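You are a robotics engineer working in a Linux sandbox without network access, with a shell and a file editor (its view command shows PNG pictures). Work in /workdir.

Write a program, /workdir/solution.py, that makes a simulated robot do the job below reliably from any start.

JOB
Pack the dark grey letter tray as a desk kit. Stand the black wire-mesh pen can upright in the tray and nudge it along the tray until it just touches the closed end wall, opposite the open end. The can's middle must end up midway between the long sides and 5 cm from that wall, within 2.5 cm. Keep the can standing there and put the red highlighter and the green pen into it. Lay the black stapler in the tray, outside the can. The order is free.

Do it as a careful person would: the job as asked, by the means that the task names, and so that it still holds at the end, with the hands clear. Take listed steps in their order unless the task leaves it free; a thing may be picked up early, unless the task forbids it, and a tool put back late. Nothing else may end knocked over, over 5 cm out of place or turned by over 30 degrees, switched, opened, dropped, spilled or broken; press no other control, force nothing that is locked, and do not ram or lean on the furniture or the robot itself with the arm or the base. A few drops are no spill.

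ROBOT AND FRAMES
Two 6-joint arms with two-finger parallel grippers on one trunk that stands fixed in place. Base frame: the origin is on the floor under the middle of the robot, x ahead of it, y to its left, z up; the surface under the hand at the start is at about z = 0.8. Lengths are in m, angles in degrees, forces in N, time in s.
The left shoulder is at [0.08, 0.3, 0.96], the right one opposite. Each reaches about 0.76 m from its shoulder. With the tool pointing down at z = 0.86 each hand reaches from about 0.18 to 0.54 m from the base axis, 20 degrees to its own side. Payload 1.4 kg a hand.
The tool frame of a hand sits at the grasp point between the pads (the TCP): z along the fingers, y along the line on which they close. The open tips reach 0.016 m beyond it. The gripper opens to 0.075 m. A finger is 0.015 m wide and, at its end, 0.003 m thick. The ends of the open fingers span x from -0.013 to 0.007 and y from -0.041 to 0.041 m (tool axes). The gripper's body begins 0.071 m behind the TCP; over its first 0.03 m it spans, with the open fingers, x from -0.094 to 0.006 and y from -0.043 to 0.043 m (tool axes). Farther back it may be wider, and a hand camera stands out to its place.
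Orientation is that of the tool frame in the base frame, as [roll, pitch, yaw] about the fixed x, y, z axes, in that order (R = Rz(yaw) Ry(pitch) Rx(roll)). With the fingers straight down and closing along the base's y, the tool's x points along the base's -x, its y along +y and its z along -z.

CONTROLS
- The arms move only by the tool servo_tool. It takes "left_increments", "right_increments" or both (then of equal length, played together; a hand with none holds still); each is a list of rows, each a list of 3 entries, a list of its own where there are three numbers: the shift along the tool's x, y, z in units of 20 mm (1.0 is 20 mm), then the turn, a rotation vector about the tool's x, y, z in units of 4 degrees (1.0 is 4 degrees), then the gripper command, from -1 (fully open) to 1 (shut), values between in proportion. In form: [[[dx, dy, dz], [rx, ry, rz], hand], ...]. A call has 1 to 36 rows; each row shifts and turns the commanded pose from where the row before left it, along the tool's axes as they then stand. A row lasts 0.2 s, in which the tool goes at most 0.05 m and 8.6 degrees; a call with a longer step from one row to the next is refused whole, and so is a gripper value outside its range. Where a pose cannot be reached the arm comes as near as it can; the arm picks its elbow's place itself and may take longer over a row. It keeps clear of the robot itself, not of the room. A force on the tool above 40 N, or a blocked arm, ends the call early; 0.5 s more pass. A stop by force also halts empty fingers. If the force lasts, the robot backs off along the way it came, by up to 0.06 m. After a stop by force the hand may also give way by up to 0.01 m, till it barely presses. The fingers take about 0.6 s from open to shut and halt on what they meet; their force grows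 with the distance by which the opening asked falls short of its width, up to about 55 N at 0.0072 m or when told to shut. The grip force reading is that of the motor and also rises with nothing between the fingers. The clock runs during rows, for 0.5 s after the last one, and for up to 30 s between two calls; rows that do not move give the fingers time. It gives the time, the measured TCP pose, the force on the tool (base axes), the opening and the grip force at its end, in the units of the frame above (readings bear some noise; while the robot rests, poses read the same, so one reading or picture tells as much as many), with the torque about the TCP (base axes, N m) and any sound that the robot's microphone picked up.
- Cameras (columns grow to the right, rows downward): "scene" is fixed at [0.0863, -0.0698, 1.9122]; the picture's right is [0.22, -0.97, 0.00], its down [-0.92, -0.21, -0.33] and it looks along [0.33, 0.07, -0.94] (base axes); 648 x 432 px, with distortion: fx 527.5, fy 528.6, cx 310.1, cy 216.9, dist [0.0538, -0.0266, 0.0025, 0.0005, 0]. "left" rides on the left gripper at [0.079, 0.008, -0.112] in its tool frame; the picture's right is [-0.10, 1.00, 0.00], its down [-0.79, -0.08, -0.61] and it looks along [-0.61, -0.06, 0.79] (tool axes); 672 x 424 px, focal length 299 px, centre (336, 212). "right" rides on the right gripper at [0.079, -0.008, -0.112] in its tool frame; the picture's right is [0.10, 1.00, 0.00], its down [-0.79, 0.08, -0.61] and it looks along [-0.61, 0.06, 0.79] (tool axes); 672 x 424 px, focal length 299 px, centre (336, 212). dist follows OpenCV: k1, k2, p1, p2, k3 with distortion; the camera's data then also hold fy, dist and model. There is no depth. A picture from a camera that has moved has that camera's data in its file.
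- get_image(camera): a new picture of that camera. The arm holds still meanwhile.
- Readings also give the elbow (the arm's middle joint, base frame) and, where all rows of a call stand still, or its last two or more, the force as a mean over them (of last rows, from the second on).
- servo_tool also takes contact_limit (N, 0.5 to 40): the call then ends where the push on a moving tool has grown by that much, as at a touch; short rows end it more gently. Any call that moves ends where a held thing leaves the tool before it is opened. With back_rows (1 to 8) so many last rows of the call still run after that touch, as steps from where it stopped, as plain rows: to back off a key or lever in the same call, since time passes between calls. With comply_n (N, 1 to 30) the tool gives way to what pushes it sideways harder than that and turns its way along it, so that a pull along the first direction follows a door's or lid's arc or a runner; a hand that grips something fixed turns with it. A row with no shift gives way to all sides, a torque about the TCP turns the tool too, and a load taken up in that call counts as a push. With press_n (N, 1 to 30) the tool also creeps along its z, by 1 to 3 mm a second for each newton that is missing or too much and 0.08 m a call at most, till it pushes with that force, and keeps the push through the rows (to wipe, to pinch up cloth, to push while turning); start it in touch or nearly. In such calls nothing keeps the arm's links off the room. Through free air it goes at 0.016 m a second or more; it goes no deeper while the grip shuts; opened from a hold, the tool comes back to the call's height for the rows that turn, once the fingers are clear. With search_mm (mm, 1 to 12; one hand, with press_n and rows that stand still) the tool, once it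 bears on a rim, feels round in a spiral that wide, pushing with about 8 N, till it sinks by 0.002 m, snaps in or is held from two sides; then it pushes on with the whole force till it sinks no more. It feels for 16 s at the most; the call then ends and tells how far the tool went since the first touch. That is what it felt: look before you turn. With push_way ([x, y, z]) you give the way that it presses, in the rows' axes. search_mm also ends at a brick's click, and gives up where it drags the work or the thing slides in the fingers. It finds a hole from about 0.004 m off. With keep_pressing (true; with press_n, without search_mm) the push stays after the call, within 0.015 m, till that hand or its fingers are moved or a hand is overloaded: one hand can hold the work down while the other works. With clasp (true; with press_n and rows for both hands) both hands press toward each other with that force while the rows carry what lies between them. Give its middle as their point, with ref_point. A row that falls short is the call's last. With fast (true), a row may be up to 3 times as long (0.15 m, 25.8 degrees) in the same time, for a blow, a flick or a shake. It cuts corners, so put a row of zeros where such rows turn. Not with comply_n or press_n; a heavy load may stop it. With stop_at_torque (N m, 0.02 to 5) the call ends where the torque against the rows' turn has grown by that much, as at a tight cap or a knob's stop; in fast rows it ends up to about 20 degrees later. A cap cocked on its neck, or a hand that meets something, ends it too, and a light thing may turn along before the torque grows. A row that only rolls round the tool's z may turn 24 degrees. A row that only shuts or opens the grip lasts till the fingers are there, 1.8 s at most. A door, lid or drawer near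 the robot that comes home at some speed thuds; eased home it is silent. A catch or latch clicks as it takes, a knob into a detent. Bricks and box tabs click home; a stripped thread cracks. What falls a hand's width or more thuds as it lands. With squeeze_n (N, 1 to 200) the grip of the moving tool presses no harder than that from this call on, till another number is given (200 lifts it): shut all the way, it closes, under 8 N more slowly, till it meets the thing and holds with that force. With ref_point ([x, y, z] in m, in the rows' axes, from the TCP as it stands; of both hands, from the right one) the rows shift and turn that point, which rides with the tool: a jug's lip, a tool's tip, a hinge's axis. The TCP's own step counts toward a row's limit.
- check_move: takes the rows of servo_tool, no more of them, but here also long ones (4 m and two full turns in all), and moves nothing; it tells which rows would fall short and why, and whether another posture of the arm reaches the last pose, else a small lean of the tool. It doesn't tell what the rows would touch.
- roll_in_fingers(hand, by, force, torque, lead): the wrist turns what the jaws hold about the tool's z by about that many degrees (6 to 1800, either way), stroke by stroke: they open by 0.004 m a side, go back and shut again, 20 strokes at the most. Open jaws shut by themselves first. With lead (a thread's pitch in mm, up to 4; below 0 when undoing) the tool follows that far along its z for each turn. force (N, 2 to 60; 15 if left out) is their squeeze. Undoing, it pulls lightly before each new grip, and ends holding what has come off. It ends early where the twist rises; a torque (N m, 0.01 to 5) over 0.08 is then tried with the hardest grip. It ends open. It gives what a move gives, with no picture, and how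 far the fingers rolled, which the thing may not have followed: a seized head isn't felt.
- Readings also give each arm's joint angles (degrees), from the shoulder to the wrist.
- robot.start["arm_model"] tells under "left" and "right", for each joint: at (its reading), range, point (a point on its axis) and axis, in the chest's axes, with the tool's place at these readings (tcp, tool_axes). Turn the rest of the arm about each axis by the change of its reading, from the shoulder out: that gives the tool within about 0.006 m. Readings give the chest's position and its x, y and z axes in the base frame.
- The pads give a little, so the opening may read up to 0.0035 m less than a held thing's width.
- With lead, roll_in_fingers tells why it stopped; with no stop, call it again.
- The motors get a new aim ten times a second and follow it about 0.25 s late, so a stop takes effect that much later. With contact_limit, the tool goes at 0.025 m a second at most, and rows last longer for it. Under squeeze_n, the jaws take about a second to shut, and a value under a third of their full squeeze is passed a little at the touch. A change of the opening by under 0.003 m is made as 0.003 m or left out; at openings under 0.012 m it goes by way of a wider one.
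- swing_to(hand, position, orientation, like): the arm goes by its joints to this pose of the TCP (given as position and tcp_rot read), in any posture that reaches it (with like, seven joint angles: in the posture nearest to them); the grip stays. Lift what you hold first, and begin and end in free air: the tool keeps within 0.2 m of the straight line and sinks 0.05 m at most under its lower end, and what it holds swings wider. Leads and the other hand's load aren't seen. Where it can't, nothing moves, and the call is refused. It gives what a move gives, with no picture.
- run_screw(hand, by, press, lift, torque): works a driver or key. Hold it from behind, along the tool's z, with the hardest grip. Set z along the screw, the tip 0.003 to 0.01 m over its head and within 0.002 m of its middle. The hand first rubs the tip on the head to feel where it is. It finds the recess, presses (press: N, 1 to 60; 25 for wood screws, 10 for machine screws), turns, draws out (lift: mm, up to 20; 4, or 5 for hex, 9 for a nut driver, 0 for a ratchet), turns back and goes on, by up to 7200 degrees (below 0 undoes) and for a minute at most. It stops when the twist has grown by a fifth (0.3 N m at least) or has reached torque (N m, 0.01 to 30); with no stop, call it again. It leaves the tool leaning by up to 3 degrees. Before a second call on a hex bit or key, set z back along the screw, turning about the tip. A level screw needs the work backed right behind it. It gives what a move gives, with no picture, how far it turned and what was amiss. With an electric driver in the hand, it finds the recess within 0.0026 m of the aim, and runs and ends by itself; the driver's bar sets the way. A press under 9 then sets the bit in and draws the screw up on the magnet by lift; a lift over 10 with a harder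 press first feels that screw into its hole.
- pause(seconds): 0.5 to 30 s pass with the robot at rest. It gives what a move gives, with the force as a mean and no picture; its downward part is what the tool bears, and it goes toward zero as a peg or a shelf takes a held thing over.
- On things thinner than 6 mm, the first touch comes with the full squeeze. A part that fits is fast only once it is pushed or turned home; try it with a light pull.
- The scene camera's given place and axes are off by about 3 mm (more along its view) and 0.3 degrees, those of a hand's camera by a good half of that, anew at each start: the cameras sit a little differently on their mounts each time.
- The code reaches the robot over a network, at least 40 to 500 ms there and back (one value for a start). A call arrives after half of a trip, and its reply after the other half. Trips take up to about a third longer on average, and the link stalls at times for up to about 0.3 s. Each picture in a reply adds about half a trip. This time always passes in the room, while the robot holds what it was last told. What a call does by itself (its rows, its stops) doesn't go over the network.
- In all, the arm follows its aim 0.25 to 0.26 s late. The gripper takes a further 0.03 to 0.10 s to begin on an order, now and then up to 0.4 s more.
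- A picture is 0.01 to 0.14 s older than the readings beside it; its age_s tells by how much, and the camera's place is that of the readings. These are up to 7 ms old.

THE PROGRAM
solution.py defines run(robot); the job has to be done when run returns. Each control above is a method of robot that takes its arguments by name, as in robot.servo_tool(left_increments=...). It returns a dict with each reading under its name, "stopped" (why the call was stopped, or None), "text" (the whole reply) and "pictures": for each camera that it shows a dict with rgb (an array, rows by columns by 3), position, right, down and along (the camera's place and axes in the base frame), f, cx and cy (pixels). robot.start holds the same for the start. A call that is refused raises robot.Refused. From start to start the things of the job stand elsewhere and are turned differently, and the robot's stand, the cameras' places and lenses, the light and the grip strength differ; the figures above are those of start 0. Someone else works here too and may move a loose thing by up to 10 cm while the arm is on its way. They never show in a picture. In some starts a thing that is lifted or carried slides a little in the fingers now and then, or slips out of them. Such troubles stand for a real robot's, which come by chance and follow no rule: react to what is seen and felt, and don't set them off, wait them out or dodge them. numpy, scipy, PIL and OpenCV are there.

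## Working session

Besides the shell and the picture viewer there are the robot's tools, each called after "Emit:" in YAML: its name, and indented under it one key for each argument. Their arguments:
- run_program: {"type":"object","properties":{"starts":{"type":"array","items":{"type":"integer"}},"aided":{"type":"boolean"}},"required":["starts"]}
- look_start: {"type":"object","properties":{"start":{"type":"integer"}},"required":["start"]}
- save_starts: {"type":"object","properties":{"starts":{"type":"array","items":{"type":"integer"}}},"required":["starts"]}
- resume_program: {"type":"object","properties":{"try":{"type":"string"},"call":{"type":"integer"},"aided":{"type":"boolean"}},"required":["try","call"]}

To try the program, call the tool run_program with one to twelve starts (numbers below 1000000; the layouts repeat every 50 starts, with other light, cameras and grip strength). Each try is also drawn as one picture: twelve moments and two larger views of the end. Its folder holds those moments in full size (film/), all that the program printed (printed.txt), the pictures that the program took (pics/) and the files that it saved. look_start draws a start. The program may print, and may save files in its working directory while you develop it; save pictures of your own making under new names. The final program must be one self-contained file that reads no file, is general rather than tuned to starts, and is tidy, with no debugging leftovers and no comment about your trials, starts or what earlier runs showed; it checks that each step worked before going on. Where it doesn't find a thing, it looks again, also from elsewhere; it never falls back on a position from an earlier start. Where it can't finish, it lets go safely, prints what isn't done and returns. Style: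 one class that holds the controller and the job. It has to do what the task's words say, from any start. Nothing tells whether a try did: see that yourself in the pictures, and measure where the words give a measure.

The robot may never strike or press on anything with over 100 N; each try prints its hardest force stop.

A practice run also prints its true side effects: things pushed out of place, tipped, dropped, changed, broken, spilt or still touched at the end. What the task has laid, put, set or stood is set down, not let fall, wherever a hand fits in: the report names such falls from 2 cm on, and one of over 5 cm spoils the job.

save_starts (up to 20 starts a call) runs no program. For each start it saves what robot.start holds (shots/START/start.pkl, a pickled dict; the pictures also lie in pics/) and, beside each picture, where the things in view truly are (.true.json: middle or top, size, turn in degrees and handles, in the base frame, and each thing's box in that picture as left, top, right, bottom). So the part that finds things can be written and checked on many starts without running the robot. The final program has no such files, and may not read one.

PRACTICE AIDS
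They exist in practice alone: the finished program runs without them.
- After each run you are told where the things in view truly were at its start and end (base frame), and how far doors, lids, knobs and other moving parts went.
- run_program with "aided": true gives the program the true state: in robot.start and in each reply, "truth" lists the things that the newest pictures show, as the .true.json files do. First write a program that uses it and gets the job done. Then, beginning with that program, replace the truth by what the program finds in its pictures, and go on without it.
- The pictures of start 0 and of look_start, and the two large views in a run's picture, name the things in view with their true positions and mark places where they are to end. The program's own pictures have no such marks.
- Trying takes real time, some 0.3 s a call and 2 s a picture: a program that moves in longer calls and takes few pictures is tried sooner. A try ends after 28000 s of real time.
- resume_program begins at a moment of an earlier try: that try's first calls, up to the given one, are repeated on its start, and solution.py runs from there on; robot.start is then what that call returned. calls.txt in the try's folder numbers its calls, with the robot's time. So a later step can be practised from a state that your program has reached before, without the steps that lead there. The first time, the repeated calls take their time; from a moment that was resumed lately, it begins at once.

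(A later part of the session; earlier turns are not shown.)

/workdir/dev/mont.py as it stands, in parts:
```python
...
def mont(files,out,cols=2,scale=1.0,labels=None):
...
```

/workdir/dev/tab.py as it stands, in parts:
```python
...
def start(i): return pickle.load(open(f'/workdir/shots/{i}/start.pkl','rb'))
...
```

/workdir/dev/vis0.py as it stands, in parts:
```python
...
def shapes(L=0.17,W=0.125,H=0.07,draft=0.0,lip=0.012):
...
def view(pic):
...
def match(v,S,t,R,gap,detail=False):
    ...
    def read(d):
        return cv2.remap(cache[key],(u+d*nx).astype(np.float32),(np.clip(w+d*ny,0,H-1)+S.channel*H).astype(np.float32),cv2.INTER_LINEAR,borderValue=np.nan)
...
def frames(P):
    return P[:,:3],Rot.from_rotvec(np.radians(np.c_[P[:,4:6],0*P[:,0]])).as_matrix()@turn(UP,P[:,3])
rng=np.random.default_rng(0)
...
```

```bash
cd /workdir; cat dev/vis0.py; cat dev/tab.py dev/geo.py dev/mont.py dev/t1.py
```

```text
import numpy as np, cv2
from types import SimpleNamespace as Record
from scipy.spatial.transform import Rotation as Rot
UP=np.array([0,0,1.]);TABLE=0.8
def turn(axis,deg):
    return Rot.from_rotvec(np.multiply.outer(np.radians(deg),np.asarray(axis,float))).as_matrix()
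DARK,RED,GREEN=0,1,2
def outline(probes):
    return Record(points=np.array([p[0] for p in probes],np.float32),along=np.array([p[1] for p in probes],np.float32),depth=np.array([p[2] for p in probes],np.float32),channel=np.array([p[3] for p in probes]))
def rod(stations,radius,channel):
    P=[]
    for x in stations:
        sec=[[x,radius*np.cos(a),radius*(1+np.sin(a))] for a in np.arange(8)*np.pi/4]
        P+=[(sec,[s,0,0],radius,channel) for s in(-1,1)]
    return P
def cap(x,sign,radius,channel):
    return [([[x,radius*np.cos(a)*0.8,radius*(1+0.8*np.sin(a))] for a in np.arange(8)*np.pi/4],[0,sign,0],0.02,channel)]*3
def shapes(L=0.17,W=0.125,H=0.07,draft=0.0,lip=0.012):
    S={}
    P=[]
    walls=[((x,s*W),(-s,0)) for s in(-1,1) for x in np.linspace(-0.155,0.155,12)]+[((L,y),(0,1)) for y in np.linspace(-0.11,0.11,10)]+[((-L,y),(0,-1)) for y in(-0.11,0.11)]
    for (x,y),(a,b) in walls:
        P+=[([[x,y,H],[x-draft*b*(z==0),y+draft*a*(z==0),z]],[a,b,0],0.05,DARK) for z in(0,H)]
    P+=[([[-L+draft,y,0],[-L+draft,y,lip]],[0,-1,0],0.05,DARK) for y in np.linspace(-0.08,0.08,18)]
    S['tray']=outline(P)
    P=[]
    for a in np.arange(24)*np.pi/12:
        c,s=np.cos(a),np.sin(a)
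        P+=[([[r*c,r*s,z] for r in(0.037,0.04) for z in(0.092,0.098)],[-s*k,c*k,0],0.002,DARK) for k in(1,-1)]
        P+=[([[r*c,r*s,z] for r in(-0.04,0.04) for z in(0.0,0.007)],[-s,c,0],0.02,DARK)]
    S['can']=outline(P)
    S['highlighter']=outline(rod(np.linspace(-0.055,0.048,12),0.008,RED)+cap(-0.061,-1,0.008,RED)+cap(0.053,1,0.008,RED))
    S['pen']=outline(rod(np.linspace(-0.055,0.02,10),0.005,GREEN)+rod(np.linspace(0.033,0.053,4),0.005,DARK)+cap(-0.062,-1,0.005,GREEN)+cap(0.027,1,0.005,GREEN))
    P=[]
    for x in np.linspace(-0.06,0.06,10):
        h=0.051-0.08*x
        P+=[([[x,s*y,z] for s in(-1,1) for y,z in((0.019,0.002),(0.018,h-0.008),(0.009,h))],[k,0,0],0.019,DARK) for k in(-1,1)]
    for k in(-1,1):
        P+=[([[k*x,y,z] for _ in(0,1) for x,z in((0.075,0.004),(0.073,0.03),(0.066,0.048-0.005*k))],[0,k,0],0.03,DARK) for y in(-0.008,-0.003,0.003,0.008)]
    S['stapler']=outline(P)
    return S
def view(pic):
    rgb=pic['rgb'].astype(np.float32);h,w=rgb.shape[:2]
    K=np.array([[pic['f'],0,pic['cx']],[0,pic.get('fy',pic['f']),pic['cy']],[0,0,1]])
    N=K.copy();N[1,1]=pic['f']
    if 'dist' in pic:
        mx,my=cv2.initUndistortRectifyMap(K,np.array(pic['dist'],float),None,N,(w,h),cv2.CV_32FC1)
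        rgb=cv2.remap(rgb,mx,my,cv2.INTER_CUBIC,borderMode=cv2.BORDER_REPLICATE).clip(0,255)
    lum=rgb.mean(2);pale=(np.ptp(rgb,axis=2)<0.2*lum)
    pale&=lum>np.percentile(lum[pale],60)
    rgb=cv2.GaussianBlur(rgb,(0,0),0.6)/np.median(rgb[pale],0).astype(np.float32)
    r,g,b=np.moveaxis(rgb+0.03,2,0)
    maps=np.stack([np.minimum(rgb.mean(2),0.8)+0.03,np.minimum(np.maximum(g,b)/r,0.95),np.minimum(np.maximum(r,b)/g,0.97)**2])
    return Record(origin=np.array(pic['position']),axes=np.array([pic['right'],pic['down'],pic['along']]),f=pic['f'],centre=np.array([pic['cx'],pic['cy']]),maps=maps,hidden=np.zeros((h,w),np.uint8),rgb=rgb)
def project(v,P):
    c=(P-v.origin)@v.axes.T
    return c[...,:2]/np.maximum(c[...,2:],1e-3)*v.f+v.centre
def match(v,S,t,R,gap,detail=False):
    A=(v.axes@R).astype(np.float32).transpose(0,2,1);b=((t-v.origin)@v.axes.T).astype(np.float32)
    M,K=S.points.shape[:2]
    c=(S.points.reshape(-1,3)@A+b[:,None]).reshape(-1,M,K,3)
    z=np.maximum(c[...,2],0.01);x,y=c[...,0]/z,c[...,1]/z
    T=S.along@A
    nx,ny=-(T[...,1]-y[...,0]*T[...,2]),T[...,0]-x[...,0]*T[...,2]
    n=np.hypot(nx,ny)+1e-6;nx/=n;ny/=n
    k=(x*nx[...,None]+y*ny[...,None]).argmax(-1)[...,None]
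    u,w=[np.take_along_axis(a,k,-1)[...,0]*v.f+np.float32(o) for a,o in((x,v.centre[0]),(y,v.centre[1]))]
    key=round(gap,1)
    cache=v.__dict__.setdefault('cache',{})
    if key not in cache:
        m=np.stack([cv2.GaussianBlur(a,(0,0),gap/3) for a in v.maps]) if gap>2 else v.maps.copy()
        m[:,v.hidden>0]=np.nan; m[:,0]=m[:,-1]=np.nan
        cache[key]=m.reshape(-1,m.shape[2])
    H=v.maps.shape[1]
    def read(d):
        return cv2.remap(cache[key],(u+d*nx).astype(np.float32),(np.clip(w+d*ny,0,H-1)+S.channel*H).astype(np.float32),cv2.INTER_LINEAR,borderValue=np.nan)
    o,i=read(gap),read(-np.minimum(gap,S.depth*v.f/z[...,0]))
    r=np.clip(1.5*(o-i)/np.maximum(o,i),-0.3,1)
    if detail: return u,w,nx,ny,r
    seen=np.isfinite(r)
    return np.where(seen,r,0.2).mean(1),seen.mean(1)
def frames(P):
    return P[:,:3],Rot.from_rotvec(np.radians(np.c_[P[:,4:6],0*P[:,0]])).as_matrix()@turn(UP,P[:,3])
rng=np.random.default_rng(0)
def polish(v,S,p,sd,gaps,cost=None,n=120,it=5):
    p=np.array(p,float);C=np.diag(np.array(sd,float)**2)
    for gap in gaps:
        for i in range(it):
            P=rng.multivariate_normal(p,C,n,method='eigh');P[0]=p
            s=match(v,S,*frames(P),gap)[0]
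            if cost: s=s-cost(P)
            E=P[np.argsort(-s)[:n//6]];D=E-p
            C=0.3*C+0.7*D.T@D/len(D);p=np.average(E,0,weights=np.arange(len(E),0,-1))
    s,seen=match(v,S,*frames(p[None]),gaps[-1])
    return p,s[0],seen[0]
SEED={'tray':(DARK,0.5,0.03,0.07,0.014,6),'can':(DARK,0.4,0.004,0.02,0.004,360),'highlighter':(RED,0.65,0.008,0.002,0.004,8),'pen':(GREEN,0.7,0.005,0.001,0.004,6),'stapler':(DARK,0.55,0.03,0.008,0.007,8)}
def find(v,name,S,box=((0.2,0.9),(-0.5,0.55)),z=TABLE):
    ch,lim,hz,core,step,dy=SEED[name]
    G=np.stack(np.meshgrid(np.arange(*box[0],step),np.arange(*box[1],step),[z+hz],indexing='ij'),-1)[:,:,0]
    uv=project(v,G).astype(np.float32)
    val=cv2.remap(v.maps[ch],uv[...,0],uv[...,1],cv2.INTER_LINEAR,borderValue=9)
    ok=(val<lim).astype(np.uint8);k=int(core/step)
    ok=cv2.erode(ok,cv2.getStructuringElement(cv2.MORPH_ELLIPSE,(2*k+1,2*k+1)))
    if name=='stapler': ok&=1-cv2.dilate(cv2.erode(ok,np.ones((9,9),np.uint8)),np.ones((9,9),np.uint8))
    xy=G[ok>0][:,:2]
    yaw=np.arange(0,360,dy)
    P=np.zeros((len(xy)*len(yaw),6));P[:,:2]=np.repeat(xy,len(yaw),0);P[:,2]=z;P[:,3]=np.tile(yaw,len(xy))
    if not len(P): return []
    px=v.f/np.linalg.norm(G[ok>0].mean(0)-v.origin)
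    gap=max(2,step*px*0.9)
    s=np.concatenate([match(v,S,*frames(P[i:i+2000]),gap)[0] for i in range(0,len(P),2000)])
    out=[]
    for k in range(4):
        p=P[s.argmax()]
        out.append(polish(v,S,p,[step,step,0,dy/2*(dy<360),0,0],[gap,max(1.5,gap/2),1.5]))
        s[(np.linalg.norm(P[:,:2]-p[:2],axis=1)<0.03)&(np.cos(np.radians(P[:,3]-p[3]))>0.8)]=-9
    return sorted(out,key=lambda o:-o[1]),len(P)
def draw(v,S,p,im,f=lambda a:a,gap=1.5):
    u,w,nx,ny,r=[a[0] for a in match(v,S,*frames(np.array(p)[None]),gap,True)]
    for a,b,c in zip(u,w,r):
        q=f(np.array([a,b]))
        if np.abs(q).max()<5000: cv2.circle(im,(int(q[0]*16),int(q[1]*16)),20,(255,128,0) if not np.isfinite(c) else (0,255,0) if c>0.4 else (0,0,255),-1,cv2.LINE_AA,4)
import json,pickle,numpy as np,glob
def truth(i):
    T={}
    for c in ('scene','left','right'):
        for t in json.load(open(f'/workdir/shots/{i}/pics/000_{c}.true.json'))['things']:
            T.setdefault(t['name'],t)
    return T
def start(i): return pickle.load(open(f'/workdir/shots/{i}/start.pkl','rb'))
if __name__=='__main__':
  names=set()
  for i in range(40):
    T=truth(i); names|=set(T)
    s=start(i)
    o=f'{i:2d} '
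    for n in ('top letter tray','pen pot','highlighter','pen','stapler','keyboard','tube rocker'):
        if n in T: t=T[n]; o+=f"{n[:4]} {t['centre'][0]:.3f},{t['centre'][1]:+.3f},{t['yaw']:+4.0f} | "
        else: o+=n[:4]+' ------------------ | '
    p=s['pictures']['scene']
    print(o,np.round(p['position'],2),p['f'],p['rgb'].shape[:2])
  print(names)
  for n in ('top letter tray','pen pot','highlighter','pen','stapler'):
    print(n,set((tuple(truth(i)[n]['size']),tuple(truth(i)[n]['foot_top_z'])) for i in range(40) if n in truth(i)))
import json,cv2,numpy as np
def loadpic(path):
    d=json.load(open(path.replace('.png','.json')))
    for k in ('position','right','down','along'): d[k]=np.array(d[k])
    d['rgb']=cv2.imread(path)[:,:,::-1].copy()
    return d
def proj(c,P):
    P=np.asarray(P,float)-c['position']
    z=P@c['along'];x=P@c['right']/z;y=P@c['down']/z
    if 'dist' in c:
        k1,k2,p1,p2,k3=c['dist'];r=x*x+y*y;s=1+k1*r+k2*r*r+k3*r**3
        x,y=x*s+2*p1*x*y+p2*(r+2*x*x),y*s+p1*(r+2*y*y)+2*p2*x*y
    return np.stack([c['f']*x+c['cx'],c.get('fy',c['f'])*y+c['cy']],-1)
def place(P,x,y,yaw,z=0.8):
    a=np.radians(yaw);R=np.array([[np.cos(a),-np.sin(a),0],[np.sin(a),np.cos(a),0],[0,0,1]])
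    return np.asarray(P,float)@R.T+[x,y,z]
def zoom(c,centre,half,k,gamma=0.6):
    u,v=int(centre[0]-half),int(centre[1]-half)
    M=np.array([[k,0,-u*k+(k-1)/2],[0,k,-v*k+(k-1)/2]],float)
    im=cv2.warpAffine(c['rgb'][:,:,::-1],M,(2*half*k,2*half*k),flags=cv2.INTER_CUBIC)
    im=(255*(im/255.)**gamma).astype(np.uint8)
    return im,(lambda uv:(np.asarray(uv)-[u,v])*k+(k-1)/2)
def line(im,pts,col=(0,255,0),closed=False):
    cv2.polylines(im,[np.round(np.asarray(pts)*16).astype(np.int32)],closed,col,1,cv2.LINE_AA,4)
import sys,cv2,numpy as np
def mont(files,out,cols=2,scale=1.0,labels=None):
    ims=[]
    for i,f in enumerate(files):
        im=cv2.imread(f) if isinstance(f,str) else f
        im=cv2.resize(im,None,fx=scale,fy=scale,interpolation=cv2.INTER_AREA if scale<1 else cv2.INTER_CUBIC)
        l=labels[i] if labels else (f[-34:] if isinstance(f,str) else str(i))
        cv2.putText(im,l,(4,14),0,0.45,(0,255,255),1)
        ims.append(im)
    h=max(i.shape[0] for i in ims);w=max(i.shape[1] for i in ims)
    rows=(len(ims)+cols-1)//cols
    M=np.zeros((rows*h,cols*w,3),np.uint8)
    for k,i in enumerate(ims):
        M[k//cols*h:k//cols*h+i.shape[0],k%cols*w:k%cols*w+i.shape[1]]=i
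    cv2.imwrite(out,M)
if __name__=='__main__':
    mont(sys.argv[4:],sys.argv[1],int(sys.argv[2]),float(sys.argv[3]))
import sys,time;sys.path.insert(0,'dev')
from vis0 import *;from tab import *
S=shapes();N={'tray':'letter tray','can':'pen pot','highlighter':'highlighter','pen':'pen','stapler':'stapler'}
for i in map(int,sys.argv[1:]):
    v=view(start(i)['pictures']['scene']);T=truth(i);o=f'{i:2d} '
    for n in S:
        t0=time.time();r=find(v,n,S[n])
        if not r: o+=n[:3]+' none | ';continue
        r,cnt=r
        t=T.get(N[n]) or T['top letter tray'];c=t.get('centre',t.get('top'));p=r[0][0]
        dy=(p[3]-t['yaw']-(90 if n=='tray' else 0)+180)%360-180
        alt=[x[1] for x in r[1:] if np.linalg.norm(x[0][:2]-p[:2])>0.03 or (n=='tray' and np.cos(np.radians(x[0][3]-p[3]))<0.9)]
        o+=f"{n[:3]} {(p[0]-c[0])*1e3:+4.0f},{(p[1]-c[1])*1e3:+4.0f},{dy*(n!='can'):+4.0f} {r[0][1]:.2f}/{max(alt+[0]):.2f}|"
    print(o,flush=True)
```

```bash
cd /workdir; cat dev/e3.py; python3 dev/tab.py | cut -c1-220; ls runs/006_start1 runs/006_start1/pics | head -50
```

```text
import pickle
def run(robot):
    s=Base(robot);log=[];pics=[]
    T={t['name']:t for t in robot.start['truth']}
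    rng=np.random.default_rng(1)
    op=s.play
    def play(h,poses,g=None,**k):
        q0=s.ik(h,*s.aim[h]);r=op(h,poses,g,**k)
        log.append((h,q0,s.ik(h,*poses[-1]),s.ik(h,*s.pose(h)),k));return r
    s.play=play
    def snap(c):
        p=s.look(c);pics.append(dict(cam=c,pic=p,state={k:v for k,v in s.state.items() if k!='pictures'}))
    s.line('left',[0.36,0.3,0.98]); s.line('right',[0.36,-0.3,0.98])
    for h,o,sg in(('right','left',1),('left','right',-1)):
        s.swing(o,*s.fk(o,[20*sg,-20,110,60,0,0]))
        tr=np.array(T['letter tray']['top'])
        for k in range(7):
            while True:
                q=np.array([sg*rng.uniform(5,50),rng.uniform(-10,60),rng.uniform(40,130),rng.uniform(0,80),rng.uniform(-30,30),rng.uniform(-90,90)])
                p,R=s.fk(h,q)
                cam=p+R@[0.079,0,-0.112];d=R.T@(tr-cam);d/=np.linalg.norm(d)
                if 1.0<p[2]<1.1 and p[0]>0.3 and abs(p[1])<0.27 and d@[-0.35,0,0.937]>0.97: break
            s.swing(h,p,R);snap(h)
        s.swing(h,[0.42,-0.12*sg,0.96],attitude(27*sg,10))
        if h=='right':
            can=np.array(T['pen pot']['centre']);hl=np.array(T['highlighter']['centre']);pn=np.array(T['pen']['centre'])
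            P=[np.array([x,y,0]) for x in np.arange(0.36,0.47,0.02) for y in np.arange(-0.3,0.02,0.02)]
            p=max(P,key=lambda p:min(np.linalg.norm((p-can)[:2])-0.06,np.linalg.norm((p-hl)[:2]),np.linalg.norm((p-pn)[:2]),np.linalg.norm((p-tr)[:2])-0.22,p[1]+0.36))
            R=attitude(np.degrees(np.arctan2(p[1]+0.3,p[0]-0.06)),5);p[2]=0.84
            s.to(h,p+[0,0,0.06],R,g=0);s.to(h,p)
            print('PRESS');s.play(h,[s.aim[h]]*12,press_n=3);print(s.state['text'][-300:] if 'press' in s.state['text'] else '')
            print('STILL');s.play(h,[s.aim[h]]*2)
            print('UP20');s.line(h,s.aim[h][0]+[0,0,0.02])
            print('UP20');s.line(h,s.aim[h][0]+[0,0,0.02])
            s.aim[h]=s.pose(h);s.off[h]*=0;s.to(h,p)
            print('LIMIT');s.line(h,s.aim[h][0]-[0,0,0.05],step=0.004,contact_limit=8)
            print('STILL');s.play(h,[s.aim[h]]*2)
            print('UP20');s.line(h,s.aim[h][0]+[0,0,0.02])
            print('STEPS')
            for i in range(8): s.line(h,s.aim[h][0]-[0,0,0.005])
            s.line(h,s.aim[h][0]+[0,0,0.14])
            s.aim[h]=s.pose(h)
    pickle.dump((log,pics,T),open('data.pkl','wb'))
 0 top  0.591,+0.176, -12 | pen  0.582,-0.201, -36 | high 0.441,-0.140,+132 | pen 0.335,+0.024, -98 | stap 0.351,+0.199, -66 | keyb 0.455,+0.614, -88 | tube 0.720,-0.450, -90 |  [ 0.09 -0.07  1.91] 527.5 (432, 648)
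 1 top  0.672,+0.047, +93 | pen  0.693,-0.175,+151 | high 0.424,-0.196,-167 | pen 0.426,+0.024, -89 | stap 0.427,+0.265,-109 | keyb 0.486,+0.610, -88 | tube ------------------ |  [ 0.48 -0.3   1.83] 594.7 (432, 648)
 2 top  0.744,+0.197, +63 | pen  0.679,-0.093,+102 | high 0.475,-0.190,+120 | pen 0.425,+0.004,+132 | stap 0.441,+0.319,+131 | keyb 0.519,+0.660, -88 | tube ------------------ |  [0.85 1.27 2.22] 594.7 (432, 648)
 3 top  0.670,+0.249, -86 | pen  0.690,-0.003, -89 | high 0.435,-0.102, +46 | pen 0.364,+0.038, +84 | stap 0.398,+0.347,  -4 | keyb ------------------ | tube 0.770,-0.400, -90 |  [ 0.18 -0.09  1.95] 449.1 (432, 648)
 4 top  0.757,+0.094, +52 | pen  0.660,-0.238,+161 | high 0.434,-0.188,+166 | pen 0.416,+0.110, +75 | stap 0.438,+0.259,-158 | keyb 0.514,+0.610, -88 | tube ------------------ |  [ 0.34 -0.18  1.96] 576.2 (432, 648)
 5 top  0.685,+0.108,+131 | pen  0.702,-0.190, -21 | high 0.458,-0.166,-165 | pen 0.429,+0.179, -86 | stap 0.396,+0.341,-106 | keyb 0.463,+0.660, -88 | tube 0.770,-0.450, -90 |  [ 0.25 -0.15  1.88] 576.2 (432, 648)
 6 top  0.759,+0.060, +52 | pen  0.789,-0.258,+173 | high 0.494,-0.221,-180 | pen 0.498,-0.069, -68 | stap 0.443,+0.065,  -1 | keyb 0.555,+0.510, -88 | tube ------------------ |  [ 0.73 -0.25  1.91] 547.0 (432, 648)
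 7 top  0.670,+0.186,-170 | pen  0.584,-0.156,-152 | high 0.410,-0.021,-106 | pen 0.464,+0.200, -95 | stap 0.362,+0.320, +84 | keyb ------------------ | tube 0.770,-0.450, -90 |  [ 0.67 -0.06  1.93] 594.7 (432, 648)
 8 top  0.596,+0.113, -71 | pen  0.585,-0.255, +53 | high 0.483,-0.162,+103 | pen 0.368,-0.204, -24 | stap 0.325,+0.183, +60 | keyb 0.455,+0.521, -88 | tube 0.720,-0.500, -90 |  [ 0.75 -0.15  1.89] 594.7 (432, 648)
 9 top  ------------------ | pen  0.656,-0.186,+136 | high 0.557,-0.058, -53 | pen 0.543,+0.156,-152 | stap 0.384,+0.358,-131 | keyb 0.540,+0.660, -88 | tube 0.770,-0.450, -90 |  [ 0.55 -0.09  1.93] 553.8 (432, 648)
10 top  0.581,+0.053,  +1 | pen  0.573,-0.273, -28 | high 0.407,-0.236, +84 | pen 0.301,-0.096, -81 | stap 0.275,+0.136,-123 | keyb 0.358,+0.560, -88 | tube ------------------ |  [0.25 0.08 1.9 ] 459.0 (432, 648)
11 top  0.651,+0.132, -93 | pen  0.649,-0.173,+178 | high 0.347,-0.183, +38 | pen 0.404,-0.015,+102 | stap 0.314,+0.231,-112 | keyb 0.405,+0.602, -88 | tube 0.670,-0.550, -90 |  [ 0.54 -0.19  1.91] 594.7 (432, 648)
12 top  ------------------ | pen  0.471,-0.299,  +9 | high 0.329,-0.301, -72 | pen 0.300,-0.086, -10 | stap 0.315,+0.143,+140 | keyb 0.405,+0.474, -88 | tube 0.670,-0.550, -90 |  [0.61 0.04 1.98] 372.2 (432, 648)
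13 top  0.711,+0.128, +82 | pen  0.569,-0.103,-164 | high 0.330,-0.178, -25 | pen 0.356,+0.039,-152 | stap 0.349,+0.198,+168 | keyb 0.455,+0.641, -88 | tube 0.720,-0.500, -90 |  [ 0.18 -0.04  1.93] 480.3 (432, 648)
14 top  0.626,+0.247,  -2 | pen  0.502,-0.129, -34 | high 0.432,+0.028,-118 | pen 0.358,+0.100,+104 | stap 0.403,+0.333, -48 | keyb 0.460,+0.710, -88 | tube 0.770,-0.400, -90 |  [ 0.14 -0.14  1.92] 534.1 (432, 648)
15 top  0.699,+0.063, +19 | pen  0.759,-0.226,-170 | high 0.530,-0.240,-163 | pen 0.421,-0.063,+136 | stap 0.457,+0.205, +89 | keyb 0.555,+0.515, -88 | tube ------------------ |  [0.31 0.24 1.89] 489.3 (432, 648)
16 top  0.565,+0.052,-123 | pen  0.519,-0.231,  -1 | high 0.399,-0.249, -57 | pen 0.292,-0.101, -79 | stap 0.259,+0.150, -73 | keyb 0.334,+0.560, -88 | tube ------------------ |  [ 0.23 -0.03  1.93] 475.3 (432, 648)
17 top  0.633,+0.094, +85 | pen  0.679,-0.128,+133 | high 0.337,-0.040, -71 | pen 0.411,+0.069, +77 | stap 0.326,+0.252, -54 | keyb 0.455,+0.654, -88 | tube ------------------ |  [ 0.25 -0.11  1.87] 594.7 (432, 648)
18 top  0.640,+0.105, -85 | pen  0.727,-0.173, +56 | high 0.481,-0.239, -66 | pen 0.422,-0.013, -77 | stap 0.396,+0.210, +90 | keyb 0.481,+0.610, -88 | tube ------------------ |  [0.61 0.11 1.9 ] 549.9 (432, 648)
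19 top  0.528,+0.078,  -2 | pen  0.656,-0.209,-140 | high 0.516,-0.190, -68 | pen 0.296,+0.026, -34 | stap 0.294,+0.164, -64 | keyb 0.405,+0.602, -88 | tube ------------------ |  [0.09 0.01 1.84] 398.4 (432, 648)
20 top  0.555,+0.255,-179 | pen  0.571,-0.049, +40 | high 0.447,-0.129,-117 | pen 0.364,+0.048, -59 | stap 0.369,+0.268, -76 | keyb ------------------ | tube 0.720,-0.500, -90 |  [ 0.05 -0.07  2.27] 594.7 (432, 648)
21 top  0.695,+0.083, +36 | pen  0.606,-0.206, +52 | high 0.383,-0.162,-156 | pen 0.394,+0.038, -63 | stap 0.375,+0.205,-101 | keyb 0.505,+0.582, -88 | tube 0.770,-0.450, -90 |  [0.2  0.17 1.91] 505.1 (432, 648)
22 top  0.686,+0.178,-177 | pen  0.705,-0.070, -54 | high 0.475,-0.101, +36 | pen 0.376,+0.057, +88 | stap 0.408,+0.264, -90 | keyb ------------------ | tube 0.770,-0.400, -90 |  [ 0.17 -0.05  1.93] 498.2 (432, 648)
23 top  0.595,+0.141, -55 | pen  0.492,-0.201, -54 | high 0.252,-0.195,+101 | pen 0.259,+0.102, -73 | stap 0.331,+0.269, -87 | keyb 0.405,+0.586, -88 | tube 0.670,-0.450, -90 |  [0.12 0.11 1.97] 501.5 (432, 648)
24 top  0.551,+0.067, +75 | pen  0.579,-0.167, +61 | high 0.419,-0.241,+160 | pen 0.297,+0.018,-121 | stap 0.277,+0.183,+114 | keyb 0.405,+0.598, -88 | tube 0.670,-0.550, -90 |  [0.3  0.19 1.9 ] 526.7 (432, 648)
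25 top  0.664,+0.301,  +6 | pen  0.643,+0.021, +82 | high 0.486,+0.044, -78 | pen 0.412,+0.224, -99 | stap 0.470,+0.414, +90 | keyb ------------------ | tube ------------------ |  [0.82 0.16 1.94] 519.5 (432, 648)
26 top  ------------------ | pen  0.457,-0.396, -39 | high 0.352,-0.253,+153 | pen 0.285,-0.097, +15 | stap 0.333,+0.102,+110 | keyb 0.405,+0.514, -88 | tube ------------------ |  [ 0.18 -0.23  1.97] 553.0 (432, 648)
27 top  0.630,+0.356,+180 | pen  0.690,+0.108,+160 | high 0.552,+0.073, +44 | pen 0.464,+0.360, -89 | stap 0.352,+0.366, -85 | keyb ------------------ | tube 0.770,-0.400, -90 |  [0.61 0.55 2.26] 592.4 (432, 648)
28 top  0.518,-0.020, +82 | pen  0.552,-0.238, +83 | high 0.361,-0.281,-114 | pen 0.302,-0.059, -87 | stap 0.255,+0.160, +90 | keyb 0.340,+0.560, -88 | tube ------------------ |  [ 0.04 -0.08  1.8 ] 500.8 (432, 648)
29 top  0.657,+0.093,+108 | pen  0.538,-0.161, -90 | high 0.349,-0.187,  +7 | pen 0.266,-0.072,-104 | stap 0.324,+0.185,-137 | keyb 0.405,+0.605, -88 | tube 0.670,-0.450, -90 |  [ 0.34 -0.05  1.99] 425.7 (432, 648)
30 top  0.649,+0.082,+103 | pen  0.689,-0.177, +83 | high 0.466,-0.238, -33 | pen 0.399,+0.018, -99 | stap 0.402,+0.210, +90 | keyb 0.487,+0.610, -88 | tube ------------------ |  [0.31 0.23 1.88] 488.9 (432, 648)
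31 top  0.635,+0.061,+173 | pen  0.658,-0.215, +53 | high 0.332,-0.220, +85 | pen 0.364,-0.008, -23 | stap 0.336,+0.165, +82 | keyb 0.455,+0.556, -88 | tube ------------------ |  [0.12 0.01 1.86] 462.0 (432, 648)
32 top  0.745,+0.171,+101 | pen  0.642,-0.110,+152 | high 0.386,-0.055, -39 | pen 0.501,+0.113, -99 | stap 0.407,+0.259, -52 | keyb 0.557,+0.710, -88 | tube 0.770,-0.400, -90 |  [ 0.8  -0.04  1.94] 594.7 (432, 648)
33 top  0.630,+0.315,+180 | pen  0.689,+0.066, +81 | high 0.375,+0.030, -74 | pen 0.395,+0.212, +84 | stap 0.390,+0.425,+139 | keyb ------------------ | tube 0.770,-0.400, -90 |  [0.42 0.39 1.95] 510.6 (432, 648)
34 top  0.585,+0.102, +93 | pen  0.620,-0.128,+165 | high 0.369,-0.228, +99 | pen 0.266,-0.044, +75 | stap 0.296,+0.186,-168 | keyb 0.405,+0.589, -88 | tube 0.670,-0.550, -90 |  [ 0.59 -0.3   1.88] 594.7 (432, 648)
35 top  0.632,+0.172,-167 | pen  0.570,-0.164, +13 | high 0.431,-0.130, +34 | pen 0.389,+0.061,+158 | stap 0.395,+0.219, -85 | keyb 0.505,+0.675, -88 | tube ------------------ |  [ 0.46 -0.28  1.92] 594.7 (432, 648)
36 top  0.665,+0.272, -76 | pen  0.684,-0.145,+100 | high 0.384,-0.090, -50 | pen 0.330,+0.211,  -4 | stap 0.418,+0.375, +99 | keyb ------------------ | tube 0.720,-0.400, -90 |  [0.55 0.19 2.02] 450.8 (432, 648)
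37 top  0.580,+0.357,+180 | pen  0.528,+0.094, -20 | high 0.396,-0.030, -81 | pen 0.395,+0.206, -94 | stap 0.364,+0.397,  -9 | keyb ------------------ | tube 0.720,-0.400, -90 |  [ 0.36 -0.22  1.94] 594.7 (432, 648)
38 top  0.625,+0.163,-166 | pen  0.516,-0.185, -93 | high 0.371,-0.119, -47 | pen 0.387,+0.176, +77 | stap 0.414,+0.335, -94 | keyb 0.463,+0.660, -88 | tube 0.770,-0.450, -90 |  [0.24 0.17 1.92] 513.7 (432, 648)
39 top  0.644,+0.326,  -6 | pen  0.544,+0.035,-162 | high 0.368,+0.012, +75 | pen 0.389,+0.224,+134 | stap 0.389,+0.414, +16 | keyb ------------------ | tube 0.770,-0.400, -90 |  [0.33 0.32 1.98] 594.7 (432, 648)
{'sponge', 'stapler arm', 'stapler', 'letter tray', 'blood counter count key', 'blood counter tube drawer', 'tip cabinet top drawer', 'pen pot', 'pen', 'blood counter control key', 'tube rocker cradle', 'highlighter', "c
top letter tray {((0.25, 0.34, 0.07), (0.8, 0.87))}
pen pot {((0.08, 0.08, 0.098), (0.8, 0.898))}
highlighter {((0.122, 0.017, 0.017), (0.8, 0.817))}
pen {((0.142, 0.012, 0.01), (0.8, 0.81))}
stapler {((0.15, 0.038, 0.032), (0.8, 0.832))}
runs/006_start1:
calls.txt
data.pkl
film
film.png
pics
printed.txt
solution.py

runs/006_start1/pics:
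000_left.json
000_left.png
000_right.json
000_right.png
000_scene.json
000_scene.png
006_right.json
006_right.png
009_right.json
009_right.png
012_right.json
012_right.png
016_right.json
016_right.png
018_right.json
018_right.png
022_right.json
022_right.png
026_right.json
026_right.png
063_left.json
063_left.png
065_left.json
065_left.png
068_left.json
068_left.png
070_left.json
070_left.png
073_left.json
073_left.png
075_left.json
075_left.png
078_left.json
078_left.png
```

View /workdir/start0/pics/000_scene.png

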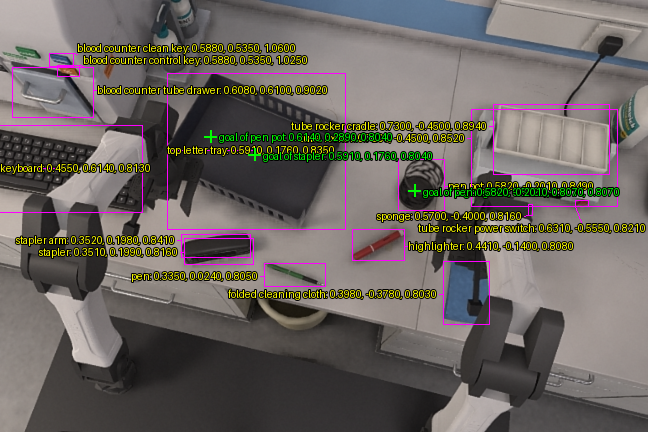

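View /workdir/runs/005_start0/film.png

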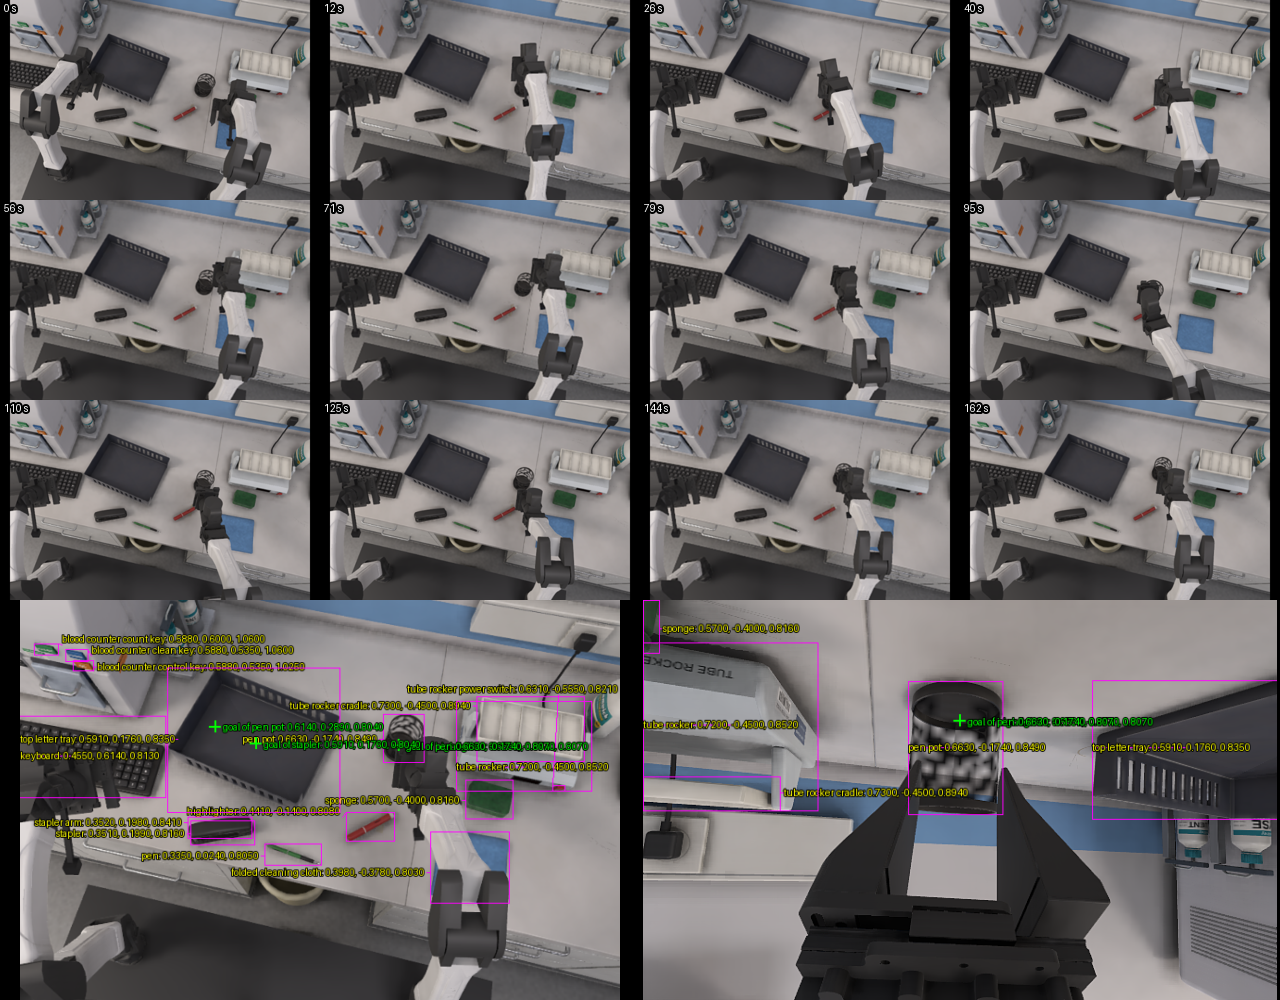

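```bash
cd /workdir; cat dev/t2.py; cat > dev/t3.py <<'E'
import sys,pickle;sys.path.insert(0,'dev')
from vis0 import *;from mont import mont
S=shapes(0.1674,0.123,0.072,0.005,0.024)['tray']
for st in map(int,sys.argv[1:]):
    log,pics,T=pickle.load(open(f'runs/006_start{st}/data.pkl','rb'))
    t=T['letter tray'] if 'letter tray' in T else T['top letter tray']; c=t.get('centre',t.get('top'))
    p0=np.array([c[0],c[1],0.8,t['yaw']+90,0,0]);ims=[]
    for d in pics:
        v=view(d['pic']);h=d['cam'];s=d['state']
        tcp=np.array(s[h+'_position']);Rt=Rot.from_euler('xyz',s[h+'_tcp_rot'],degrees=True).as_matrix()
        t0,R0=frames(p0[None])
        def fr(E):
            D=Rot.from_rotvec(np.radians(E[:,3:])).as_matrix().transpose(0,2,1)
            return tcp+(D@(t0[0]-tcp-E[:,:3])[...,None])[...,0],D@R0[0]
        e=np.zeros(6);C=np.diag(np.array([.004]*3+[3]*3)**2)
        for gap in (16,8,4,2,1.5):
            for i in range(10):
                P=rng.multivariate_normal(e,C,400,method='eigh');P[0]=e
                sc=match(v,S,*fr(P),gap)[0]-0.002*((P[:,:3]/0.004)**2).sum(1)
                E=P[np.argsort(-sc)[:50]];D=E-e;C=0.4*C+0.6*D.T@D/len(D);e=E.mean(0)
        sc,seen=match(v,S,*fr(e[None]),1.5)
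        print(st,h,np.round(s[h+'_joint angles']),'dp',np.round(e[:3]*1e3),'rot base',np.round(e[3:],1),'tool',np.round(Rt.T@e[3:],1),'%.2f %.2f'%(sc[0],seen[0]))
        im=d['pic']['rgb'][:,:,::-1].copy()
        u,w,nx,ny,r=[a[0] for a in match(v,S,*fr(e[None]),1.5,True)]
        for a,b in zip(u,w): cv2.circle(im,(int(a),int(b)),3,(0,255,0),-1)
        u,w,nx,ny,r=[a[0] for a in match(v,S,t0,R0,1.5,True)]
        for a,b in zip(u,w): cv2.circle(im,(int(a),int(b)),2,(0,0,255),-1)
        ims.append(im)
    mont(ims,f'v/h{st}.png',4,0.6)
E
python3 dev/t3.py 1 17 21
```

```text
import sys,time;sys.path.insert(0,'dev')
from vis0 import *;from tab import *;from mont import mont
from scipy.optimize import minimize
V=[]
for i in (1,4,5,6,7,8,9,10,11,12,13,15,16,17,18,19,21,24,25,26,28,29,30,31,34,36):
    v=view(start(i)['pictures']['scene']);T=truth(i);t=T.get('letter tray') or T['top letter tray'];c=t.get('centre',t.get('top'))
    V.append([i,v,np.array([c[0],c[1],0.8,t['yaw']+90,0,0]),T])
x=np.array([0.17,0.125,0.07,0.0,0.012])
for it in range(3):
    S=shapes(*x)['tray']
    for e in V: e[2]=polish(e[1],S,e[2],[0.005,0.005,0,1,0,0],[4,2.5,1.5] if it==0 else [2,1.5])[0]
    def f(x):
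        S=shapes(*x)['tray']; return -np.mean([match(e[1],S,*frames(e[2][None]),1.5)[0][0] for e in V])
    r=minimize(f,x,method='Nelder-Mead',options=dict(initial_simplex=np.r_[[x],x+np.eye(5)*0.003],maxfev=150));x=r.x;print(x.round(4),r.fun)
S=shapes(*x);ims=[]
def crop(v,c,half,k):
    u,w=np.round(project(v,np.array(c))-half).astype(int)
    M=np.array([[k,0,-u*k],[0,k,-w*k]],float)
    im=cv2.warpAffine((220*v.rgb[:,:,::-1].clip(0,1.2)**0.6).clip(0,255).astype(np.uint8),M,(2*half*k,2*half*k),flags=cv2.INTER_CUBIC)
    return im,lambda a:(a-[u,w])*k
for i,v,p,T in V:
    if i in(4,11,36,25,12,18):
        im,f=crop(v,p[:3],135,2);draw(v,S['tray'],p,im,f);ims.append(im)
for i in (12,17,25,32,7,29):
    v=view(start(i)['pictures']['scene']);c=truth(i)['pen pot']['centre']
    p,s,_=polish(v,S['can'],[c[0],c[1],0.8,0,0,0],[0.005,0.005,0,0,0,0],[3,2,1.5]);print(i,s,v.maps[0][tuple(project(v,p[:3]).astype(int)[::-1])])
    im,f=crop(v,c,45,6);draw(v,S['can'],p,im,f);ims.append(im)
mont(ims,'v/a.png',4,0.85)Traceback (most recent call last):
  File "/workdir/dev/t3.py", line 10, in <module>
    tcp=np.array(s[h+'_position']);Rt=Rot.from_euler('xyz',s[h+'_tcp_rot'],degrees=True).as_matrix()
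                 ~^^^^^^^^^^^^^^^
KeyError: 'right_position'
```

```bash
cd /workdir; python3 -c "
import pickle
log,pics,T=pickle.load(open('runs/006_start1/data.pkl','rb'))
print({k:(v if k!='truth' else len(v)) for k,v in pics[0]['state'].items()})
print({k:v for k,v in pics[0]['pic'].items() if k!='rgb'})
print(pics[0]['state']['truth'][:3])
print(pics[7]['state'].keys())
"; cat runs/006_start1/pics/006_right.json; grep -n "" runs/006_start1/calls.txt | head -12 | cut -c1-200
```

```text
{'stopped': None, 'text': 'taken', 'taken': '', 'truth': 10}
{'position': array([ 0.2967, -0.2905,  1.1097]), 'right': array([-0.8848,  0.4286, -0.1827]), 'down': array([-0.0421,  0.317 ,  0.9475]), 'along': array([ 0.464 ,  0.8461, -0.2624]), 'f': 299.4, 'cx': 336.0, 'cy': 212.0, 'age_s': 0.133}
[{'name': 'pen pot', 'centre': [0.693, -0.175, 0.849], 'size': [0.08, 0.08, 0.098], 'yaw': 151.0, 'tilt': 0, 'foot_top_z': [0.8, 0.898]}, {'name': 'letter tray', 'top': [0.672, 0.047, 0.804], 'size': [0.235, 0.325], 'yaw': 93.0}, {'name': 'highlighter', 'centre': [0.424, -0.196, 0.808], 'size': [0.122, 0.017, 0.017], 'yaw': -167.0, 'tilt': 0, 'foot_top_z': [0.8, 0.817]}]
dict_keys(['stopped', 'text', 'taken', 'truth'])
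{"position": [0.2967, -0.2905, 1.1097], "right": [-0.8848, 0.4286, -0.1827], "down": [-0.0421, 0.317, 0.9475], "along": [0.464, 0.8461, -0.2624], "f": 299.4, "cx": 336.0, "cy": 212.0, "age_s": 0.133}1:1 1.7 s servo_tool
2:2 3.7 s servo_tool
3:3 7.0 s servo_tool
4:4 10.7 s servo_tool
5:5 11.1 s get_image
6:6 17.8 s servo_tool
7:7 18.2 s get_image
8:8 24.7 s servo_tool
9:9 25.1 s get_image
10:10 33.4 s servo_tool
11:11 34.5 s servo_tool
12:12 34.9 s get_image
```

```bash
cd /workdir; python3 - <<'E'
s=open('dev/t3.py').read()
s=s.replace("""tcp=np.array(s[h+'_position']);Rt=Rot.from_euler('xyz',s[h+'_tcp_rot'],degrees=True).as_matrix()""","""s0=start(st);Rs=Rot.from_euler('xyz',s0[h+'_tcp_rot'],degrees=True).as_matrix();v0=view(s0['pictures'][h])
        Rt=v.axes.T@v0.axes@Rs;tcp=v.origin-Rt@Rs.T@(v0.origin-s0[h+'_position'])""").replace("from mont import mont","from mont import mont;from tab import start").replace("np.round(s[h+'_joint angles'])","np.round(tcp,2)")
open('dev/t3.py','w').write(s)
E
python3 dev/t3.py 1 17 21
```

```text
1 right [ 0.36 -0.18  1.07] dp [-9. -1.  2.] rot base [ 1.2 -2.  -1.2] tool [ 1.8 -1.9  0.5] 0.63 1.00
1 right [ 0.37 -0.01  1.07] dp [-6.  4. -4.] rot base [ 1.5 -1.8 -0.6] tool [-0.9 -1.9  1.2] 0.75 1.00
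1 right [ 0.56 -0.1   1.02] dp [-6. -3. 10.] rot base [ 0.6 -1.2 -0.6] tool [ 1.1 -1.   0.1] 0.59 0.79
1 right [0.42 0.05 1.01] dp [-2.  1. -4.] rot base [ 1.5 -2.  -0.8] tool [-2.2 -1.3  0.7] 0.63 1.00
1 right [ 0.51 -0.03  1.02] dp [-3.  2. -0.] rot base [ 1.  -2.3 -0.2] tool [-1.9 -1.6 -0.2] 0.59 0.78
1 right [ 0.5  -0.13  1.02] dp [-2. -3.  7.] rot base [ 0.8 -1.1 -0.6] tool [ 1.4 -0.2  0.3] 0.61 0.74
1 right [ 0.44 -0.01  1.04] dp [-3.  1. -3.] rot base [ 1.8 -2.1 -0.8] tool [-1.6 -1.9  1.3] 0.73 1.00
1 left [0.43 0.16 1.04] dp [-4. -1.  4.] rot base [0.6 1.9 2.8] tool [-0.6  1.6 -2.9] 0.49 1.00
1 left [0.37 0.13 1.09] dp [ 7.  3. -5.] rot base [0.3 1.6 1.9] tool [-1.4  1.6 -1.2] 0.61 0.96
1 left [0.43 0.21 1.1 ] dp [-8.  2.  5.] rot base [-0.6  2.4  1.8] tool [ 0.9  1.4 -2.5] 0.55 0.98
1 left [0.39 0.14 1.05] dp [-6. -1. -1.] rot base [1.  1.9 2.2] tool [ 1.7  2.  -1.7] 0.53 0.77
1 left [0.49 0.18 1.05] dp [-7. -1.  5.] rot base [0.  2.5 2.3] tool [ 0.7  1.8 -2.9] 0.53 0.88
1 left [0.45 0.1  1.01] dp [-1.  1. -5.] rot base [0.9 1.7 1.8] tool [-1.8  1.6 -1.1] 0.63 0.89
1 left [0.45 0.17 1.07] dp [-5. -3. -2.] rot base [0.2 1.5 1.6] tool [-0.   1.9 -1.2] 0.58 0.98
17 right [ 0.36 -0.17  1.07] dp [-10.   2.  -0.] rot base [ 0.3 -0.6 -3.8] tool [ 2.6 -0.1  2.7] 0.52 1.00
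17 right [ 0.37 -0.01  1.07] dp [-5. 10. -2.] rot base [-0.2 -2.3 -3.2] tool [ 1.9 -2.5  2.3] 0.66 0.91
17 right [ 0.32 -0.08  1.07] dp [-9.  6.  2.] rot base [-1.  -1.3 -3.2] tool [ 2.2 -1.6  2.3] 0.51 1.00
17 right [ 0.56 -0.1   1.01] dp [-1. -1.  6.] rot base [-0.   0.4 -2.4] tool [1.3 0.8 2. ] 0.59 0.94
17 right [ 0.36 -0.11  1.09] dp [-9.  4.  2.] rot base [-0.2 -0.3 -2.7] tool [ 1.5 -1.7  1.5] 0.49 0.94
17 right [0.42 0.05 1.02] dp [-0.  7. -4.] rot base [-1.1 -1.7 -3.3] tool [ 0.7 -3.2  2.2] 0.62 0.98
17 right [ 0.51 -0.03  1.01] dp [-9.  7.  5.] rot base [-1.5 -1.2 -3.2] tool [ 1.5 -3.2  1.1] 0.46 0.62
17 left [0.44 0.26 1.  ] dp [ 4. -4. -5.] rot base [-2.5 -3.9 -1. ] tool [-2.2 -4.2 -0.4] 0.40 1.00
17 left [0.4  0.08 1.04] dp [-4.  3.  2.] rot base [-2.6 -1.9 -0.1] tool [ 2.6 -1.3 -1.4] 0.66 0.93
17 left [0.43 0.15 1.04] dp [-2. -4.  3.] rot base [-1.9 -2.4  0.5] tool [ 0.2 -3.1 -0.3] 0.56 0.92
17 left [0.37 0.13 1.08] dp [ 3. -4.  3.] rot base [-1.4 -1.5 -0.2] tool [ 1.2 -1.4 -0.8] 0.70 0.78
17 left [0.33 0.19 1.02] dp [-6. -8. -2.] rot base [-2.  -2.2  0.7] tool [-1.1 -2.3 -1.7] 0.55 1.00
17 left [0.43 0.21 1.1 ] dp [-6. -5.  5.] rot base [-2.1 -2.7  0.5] tool [-0.8 -3.3 -0.4] 0.57 0.77
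17 left [0.45 0.2  1.04] dp [-4. -5. 10.] rot base [-1.  -1.4  0.2] tool [-1.6 -0.4 -0.6] 0.55 0.89
21 right [ 0.36 -0.18  1.07] dp [-7. -8. -9.] rot base [-2.6  3.2 -1.1] tool [-0.8  4.   1.4] 0.68 1.00
21 right [ 0.37 -0.01  1.07] dp [-4. -8. -3.] rot base [-4.8  0.9 -1.5] tool [ 4.8  0.9 -1.5] 0.64 1.00
21 right [ 0.56 -0.1   1.02] dp [ -5.  -3. -10.] rot base [-2.7  3.4 -0.8] tool [-1.3  4.2  0.8] 0.60 0.97
21 right [ 0.36 -0.11  1.1 ] dp [ -6.  -4. -10.] rot base [-2.8  3.1 -1.3] tool [3.1 2.5 1.8] 0.65 1.00
21 right [0.41 0.05 1.02] dp [-3. -9. -2.] rot base [-5.2  1.8 -1.2] tool [ 5.5 -1.1 -0.3] 0.48 1.00
21 right [ 0.51 -0.03  1.01] dp [-3. -4. -8.] rot base [-3.8  3.2 -1.4] tool [5.1 0.6 0.4] 0.55 0.79
21 right [ 0.44 -0.01  1.04] dp [ -4. -10.  -2.] rot base [-4.5  2.  -1. ] tool [ 4.8  1.3 -0.8] 0.61 1.00
21 left [0.37 0.13 1.09] dp [-4.  9.  3.] rot base [ 5.3 -2.7 -5. ] tool [-0.8 -2.8  7.2] 0.55 0.94
21 left [0.43 0.21 1.1 ] dp [1. 7. 2.] rot base [ 4.  -3.7 -5.2] tool [-1.7 -0.2  7.3] 0.65 0.87
21 left [0.49 0.18 1.05] dp [ 3.  3. -1.] rot base [ 4.  -4.5 -4.9] tool [-2.4  0.1  7.4] 0.61 0.73
21 left [0.4  0.13 1.  ] dp [-6.  5.  4.] rot base [ 5.8 -1.9 -4.5] tool [ 0.7 -2.   7.3] 0.45 0.88
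21 left [0.44 0.1  1.01] dp [-5.  7.  6.] rot base [ 5.  -3.5 -4.5] tool [-0.6 -1.6  7.4] 0.50 0.82
21 left [0.45 0.17 1.07] dp [-1.  4.  8.] rot base [ 4.8 -2.  -4.8] tool [-1.8 -1.   6.8] 0.58 0.89
21 left [0.58 0.2  1.05] dp [-2. -2.  4.] rot base [ 4.8 -3.  -4.2] tool [-2.2  0.5  6.7] 0.59 0.81
```

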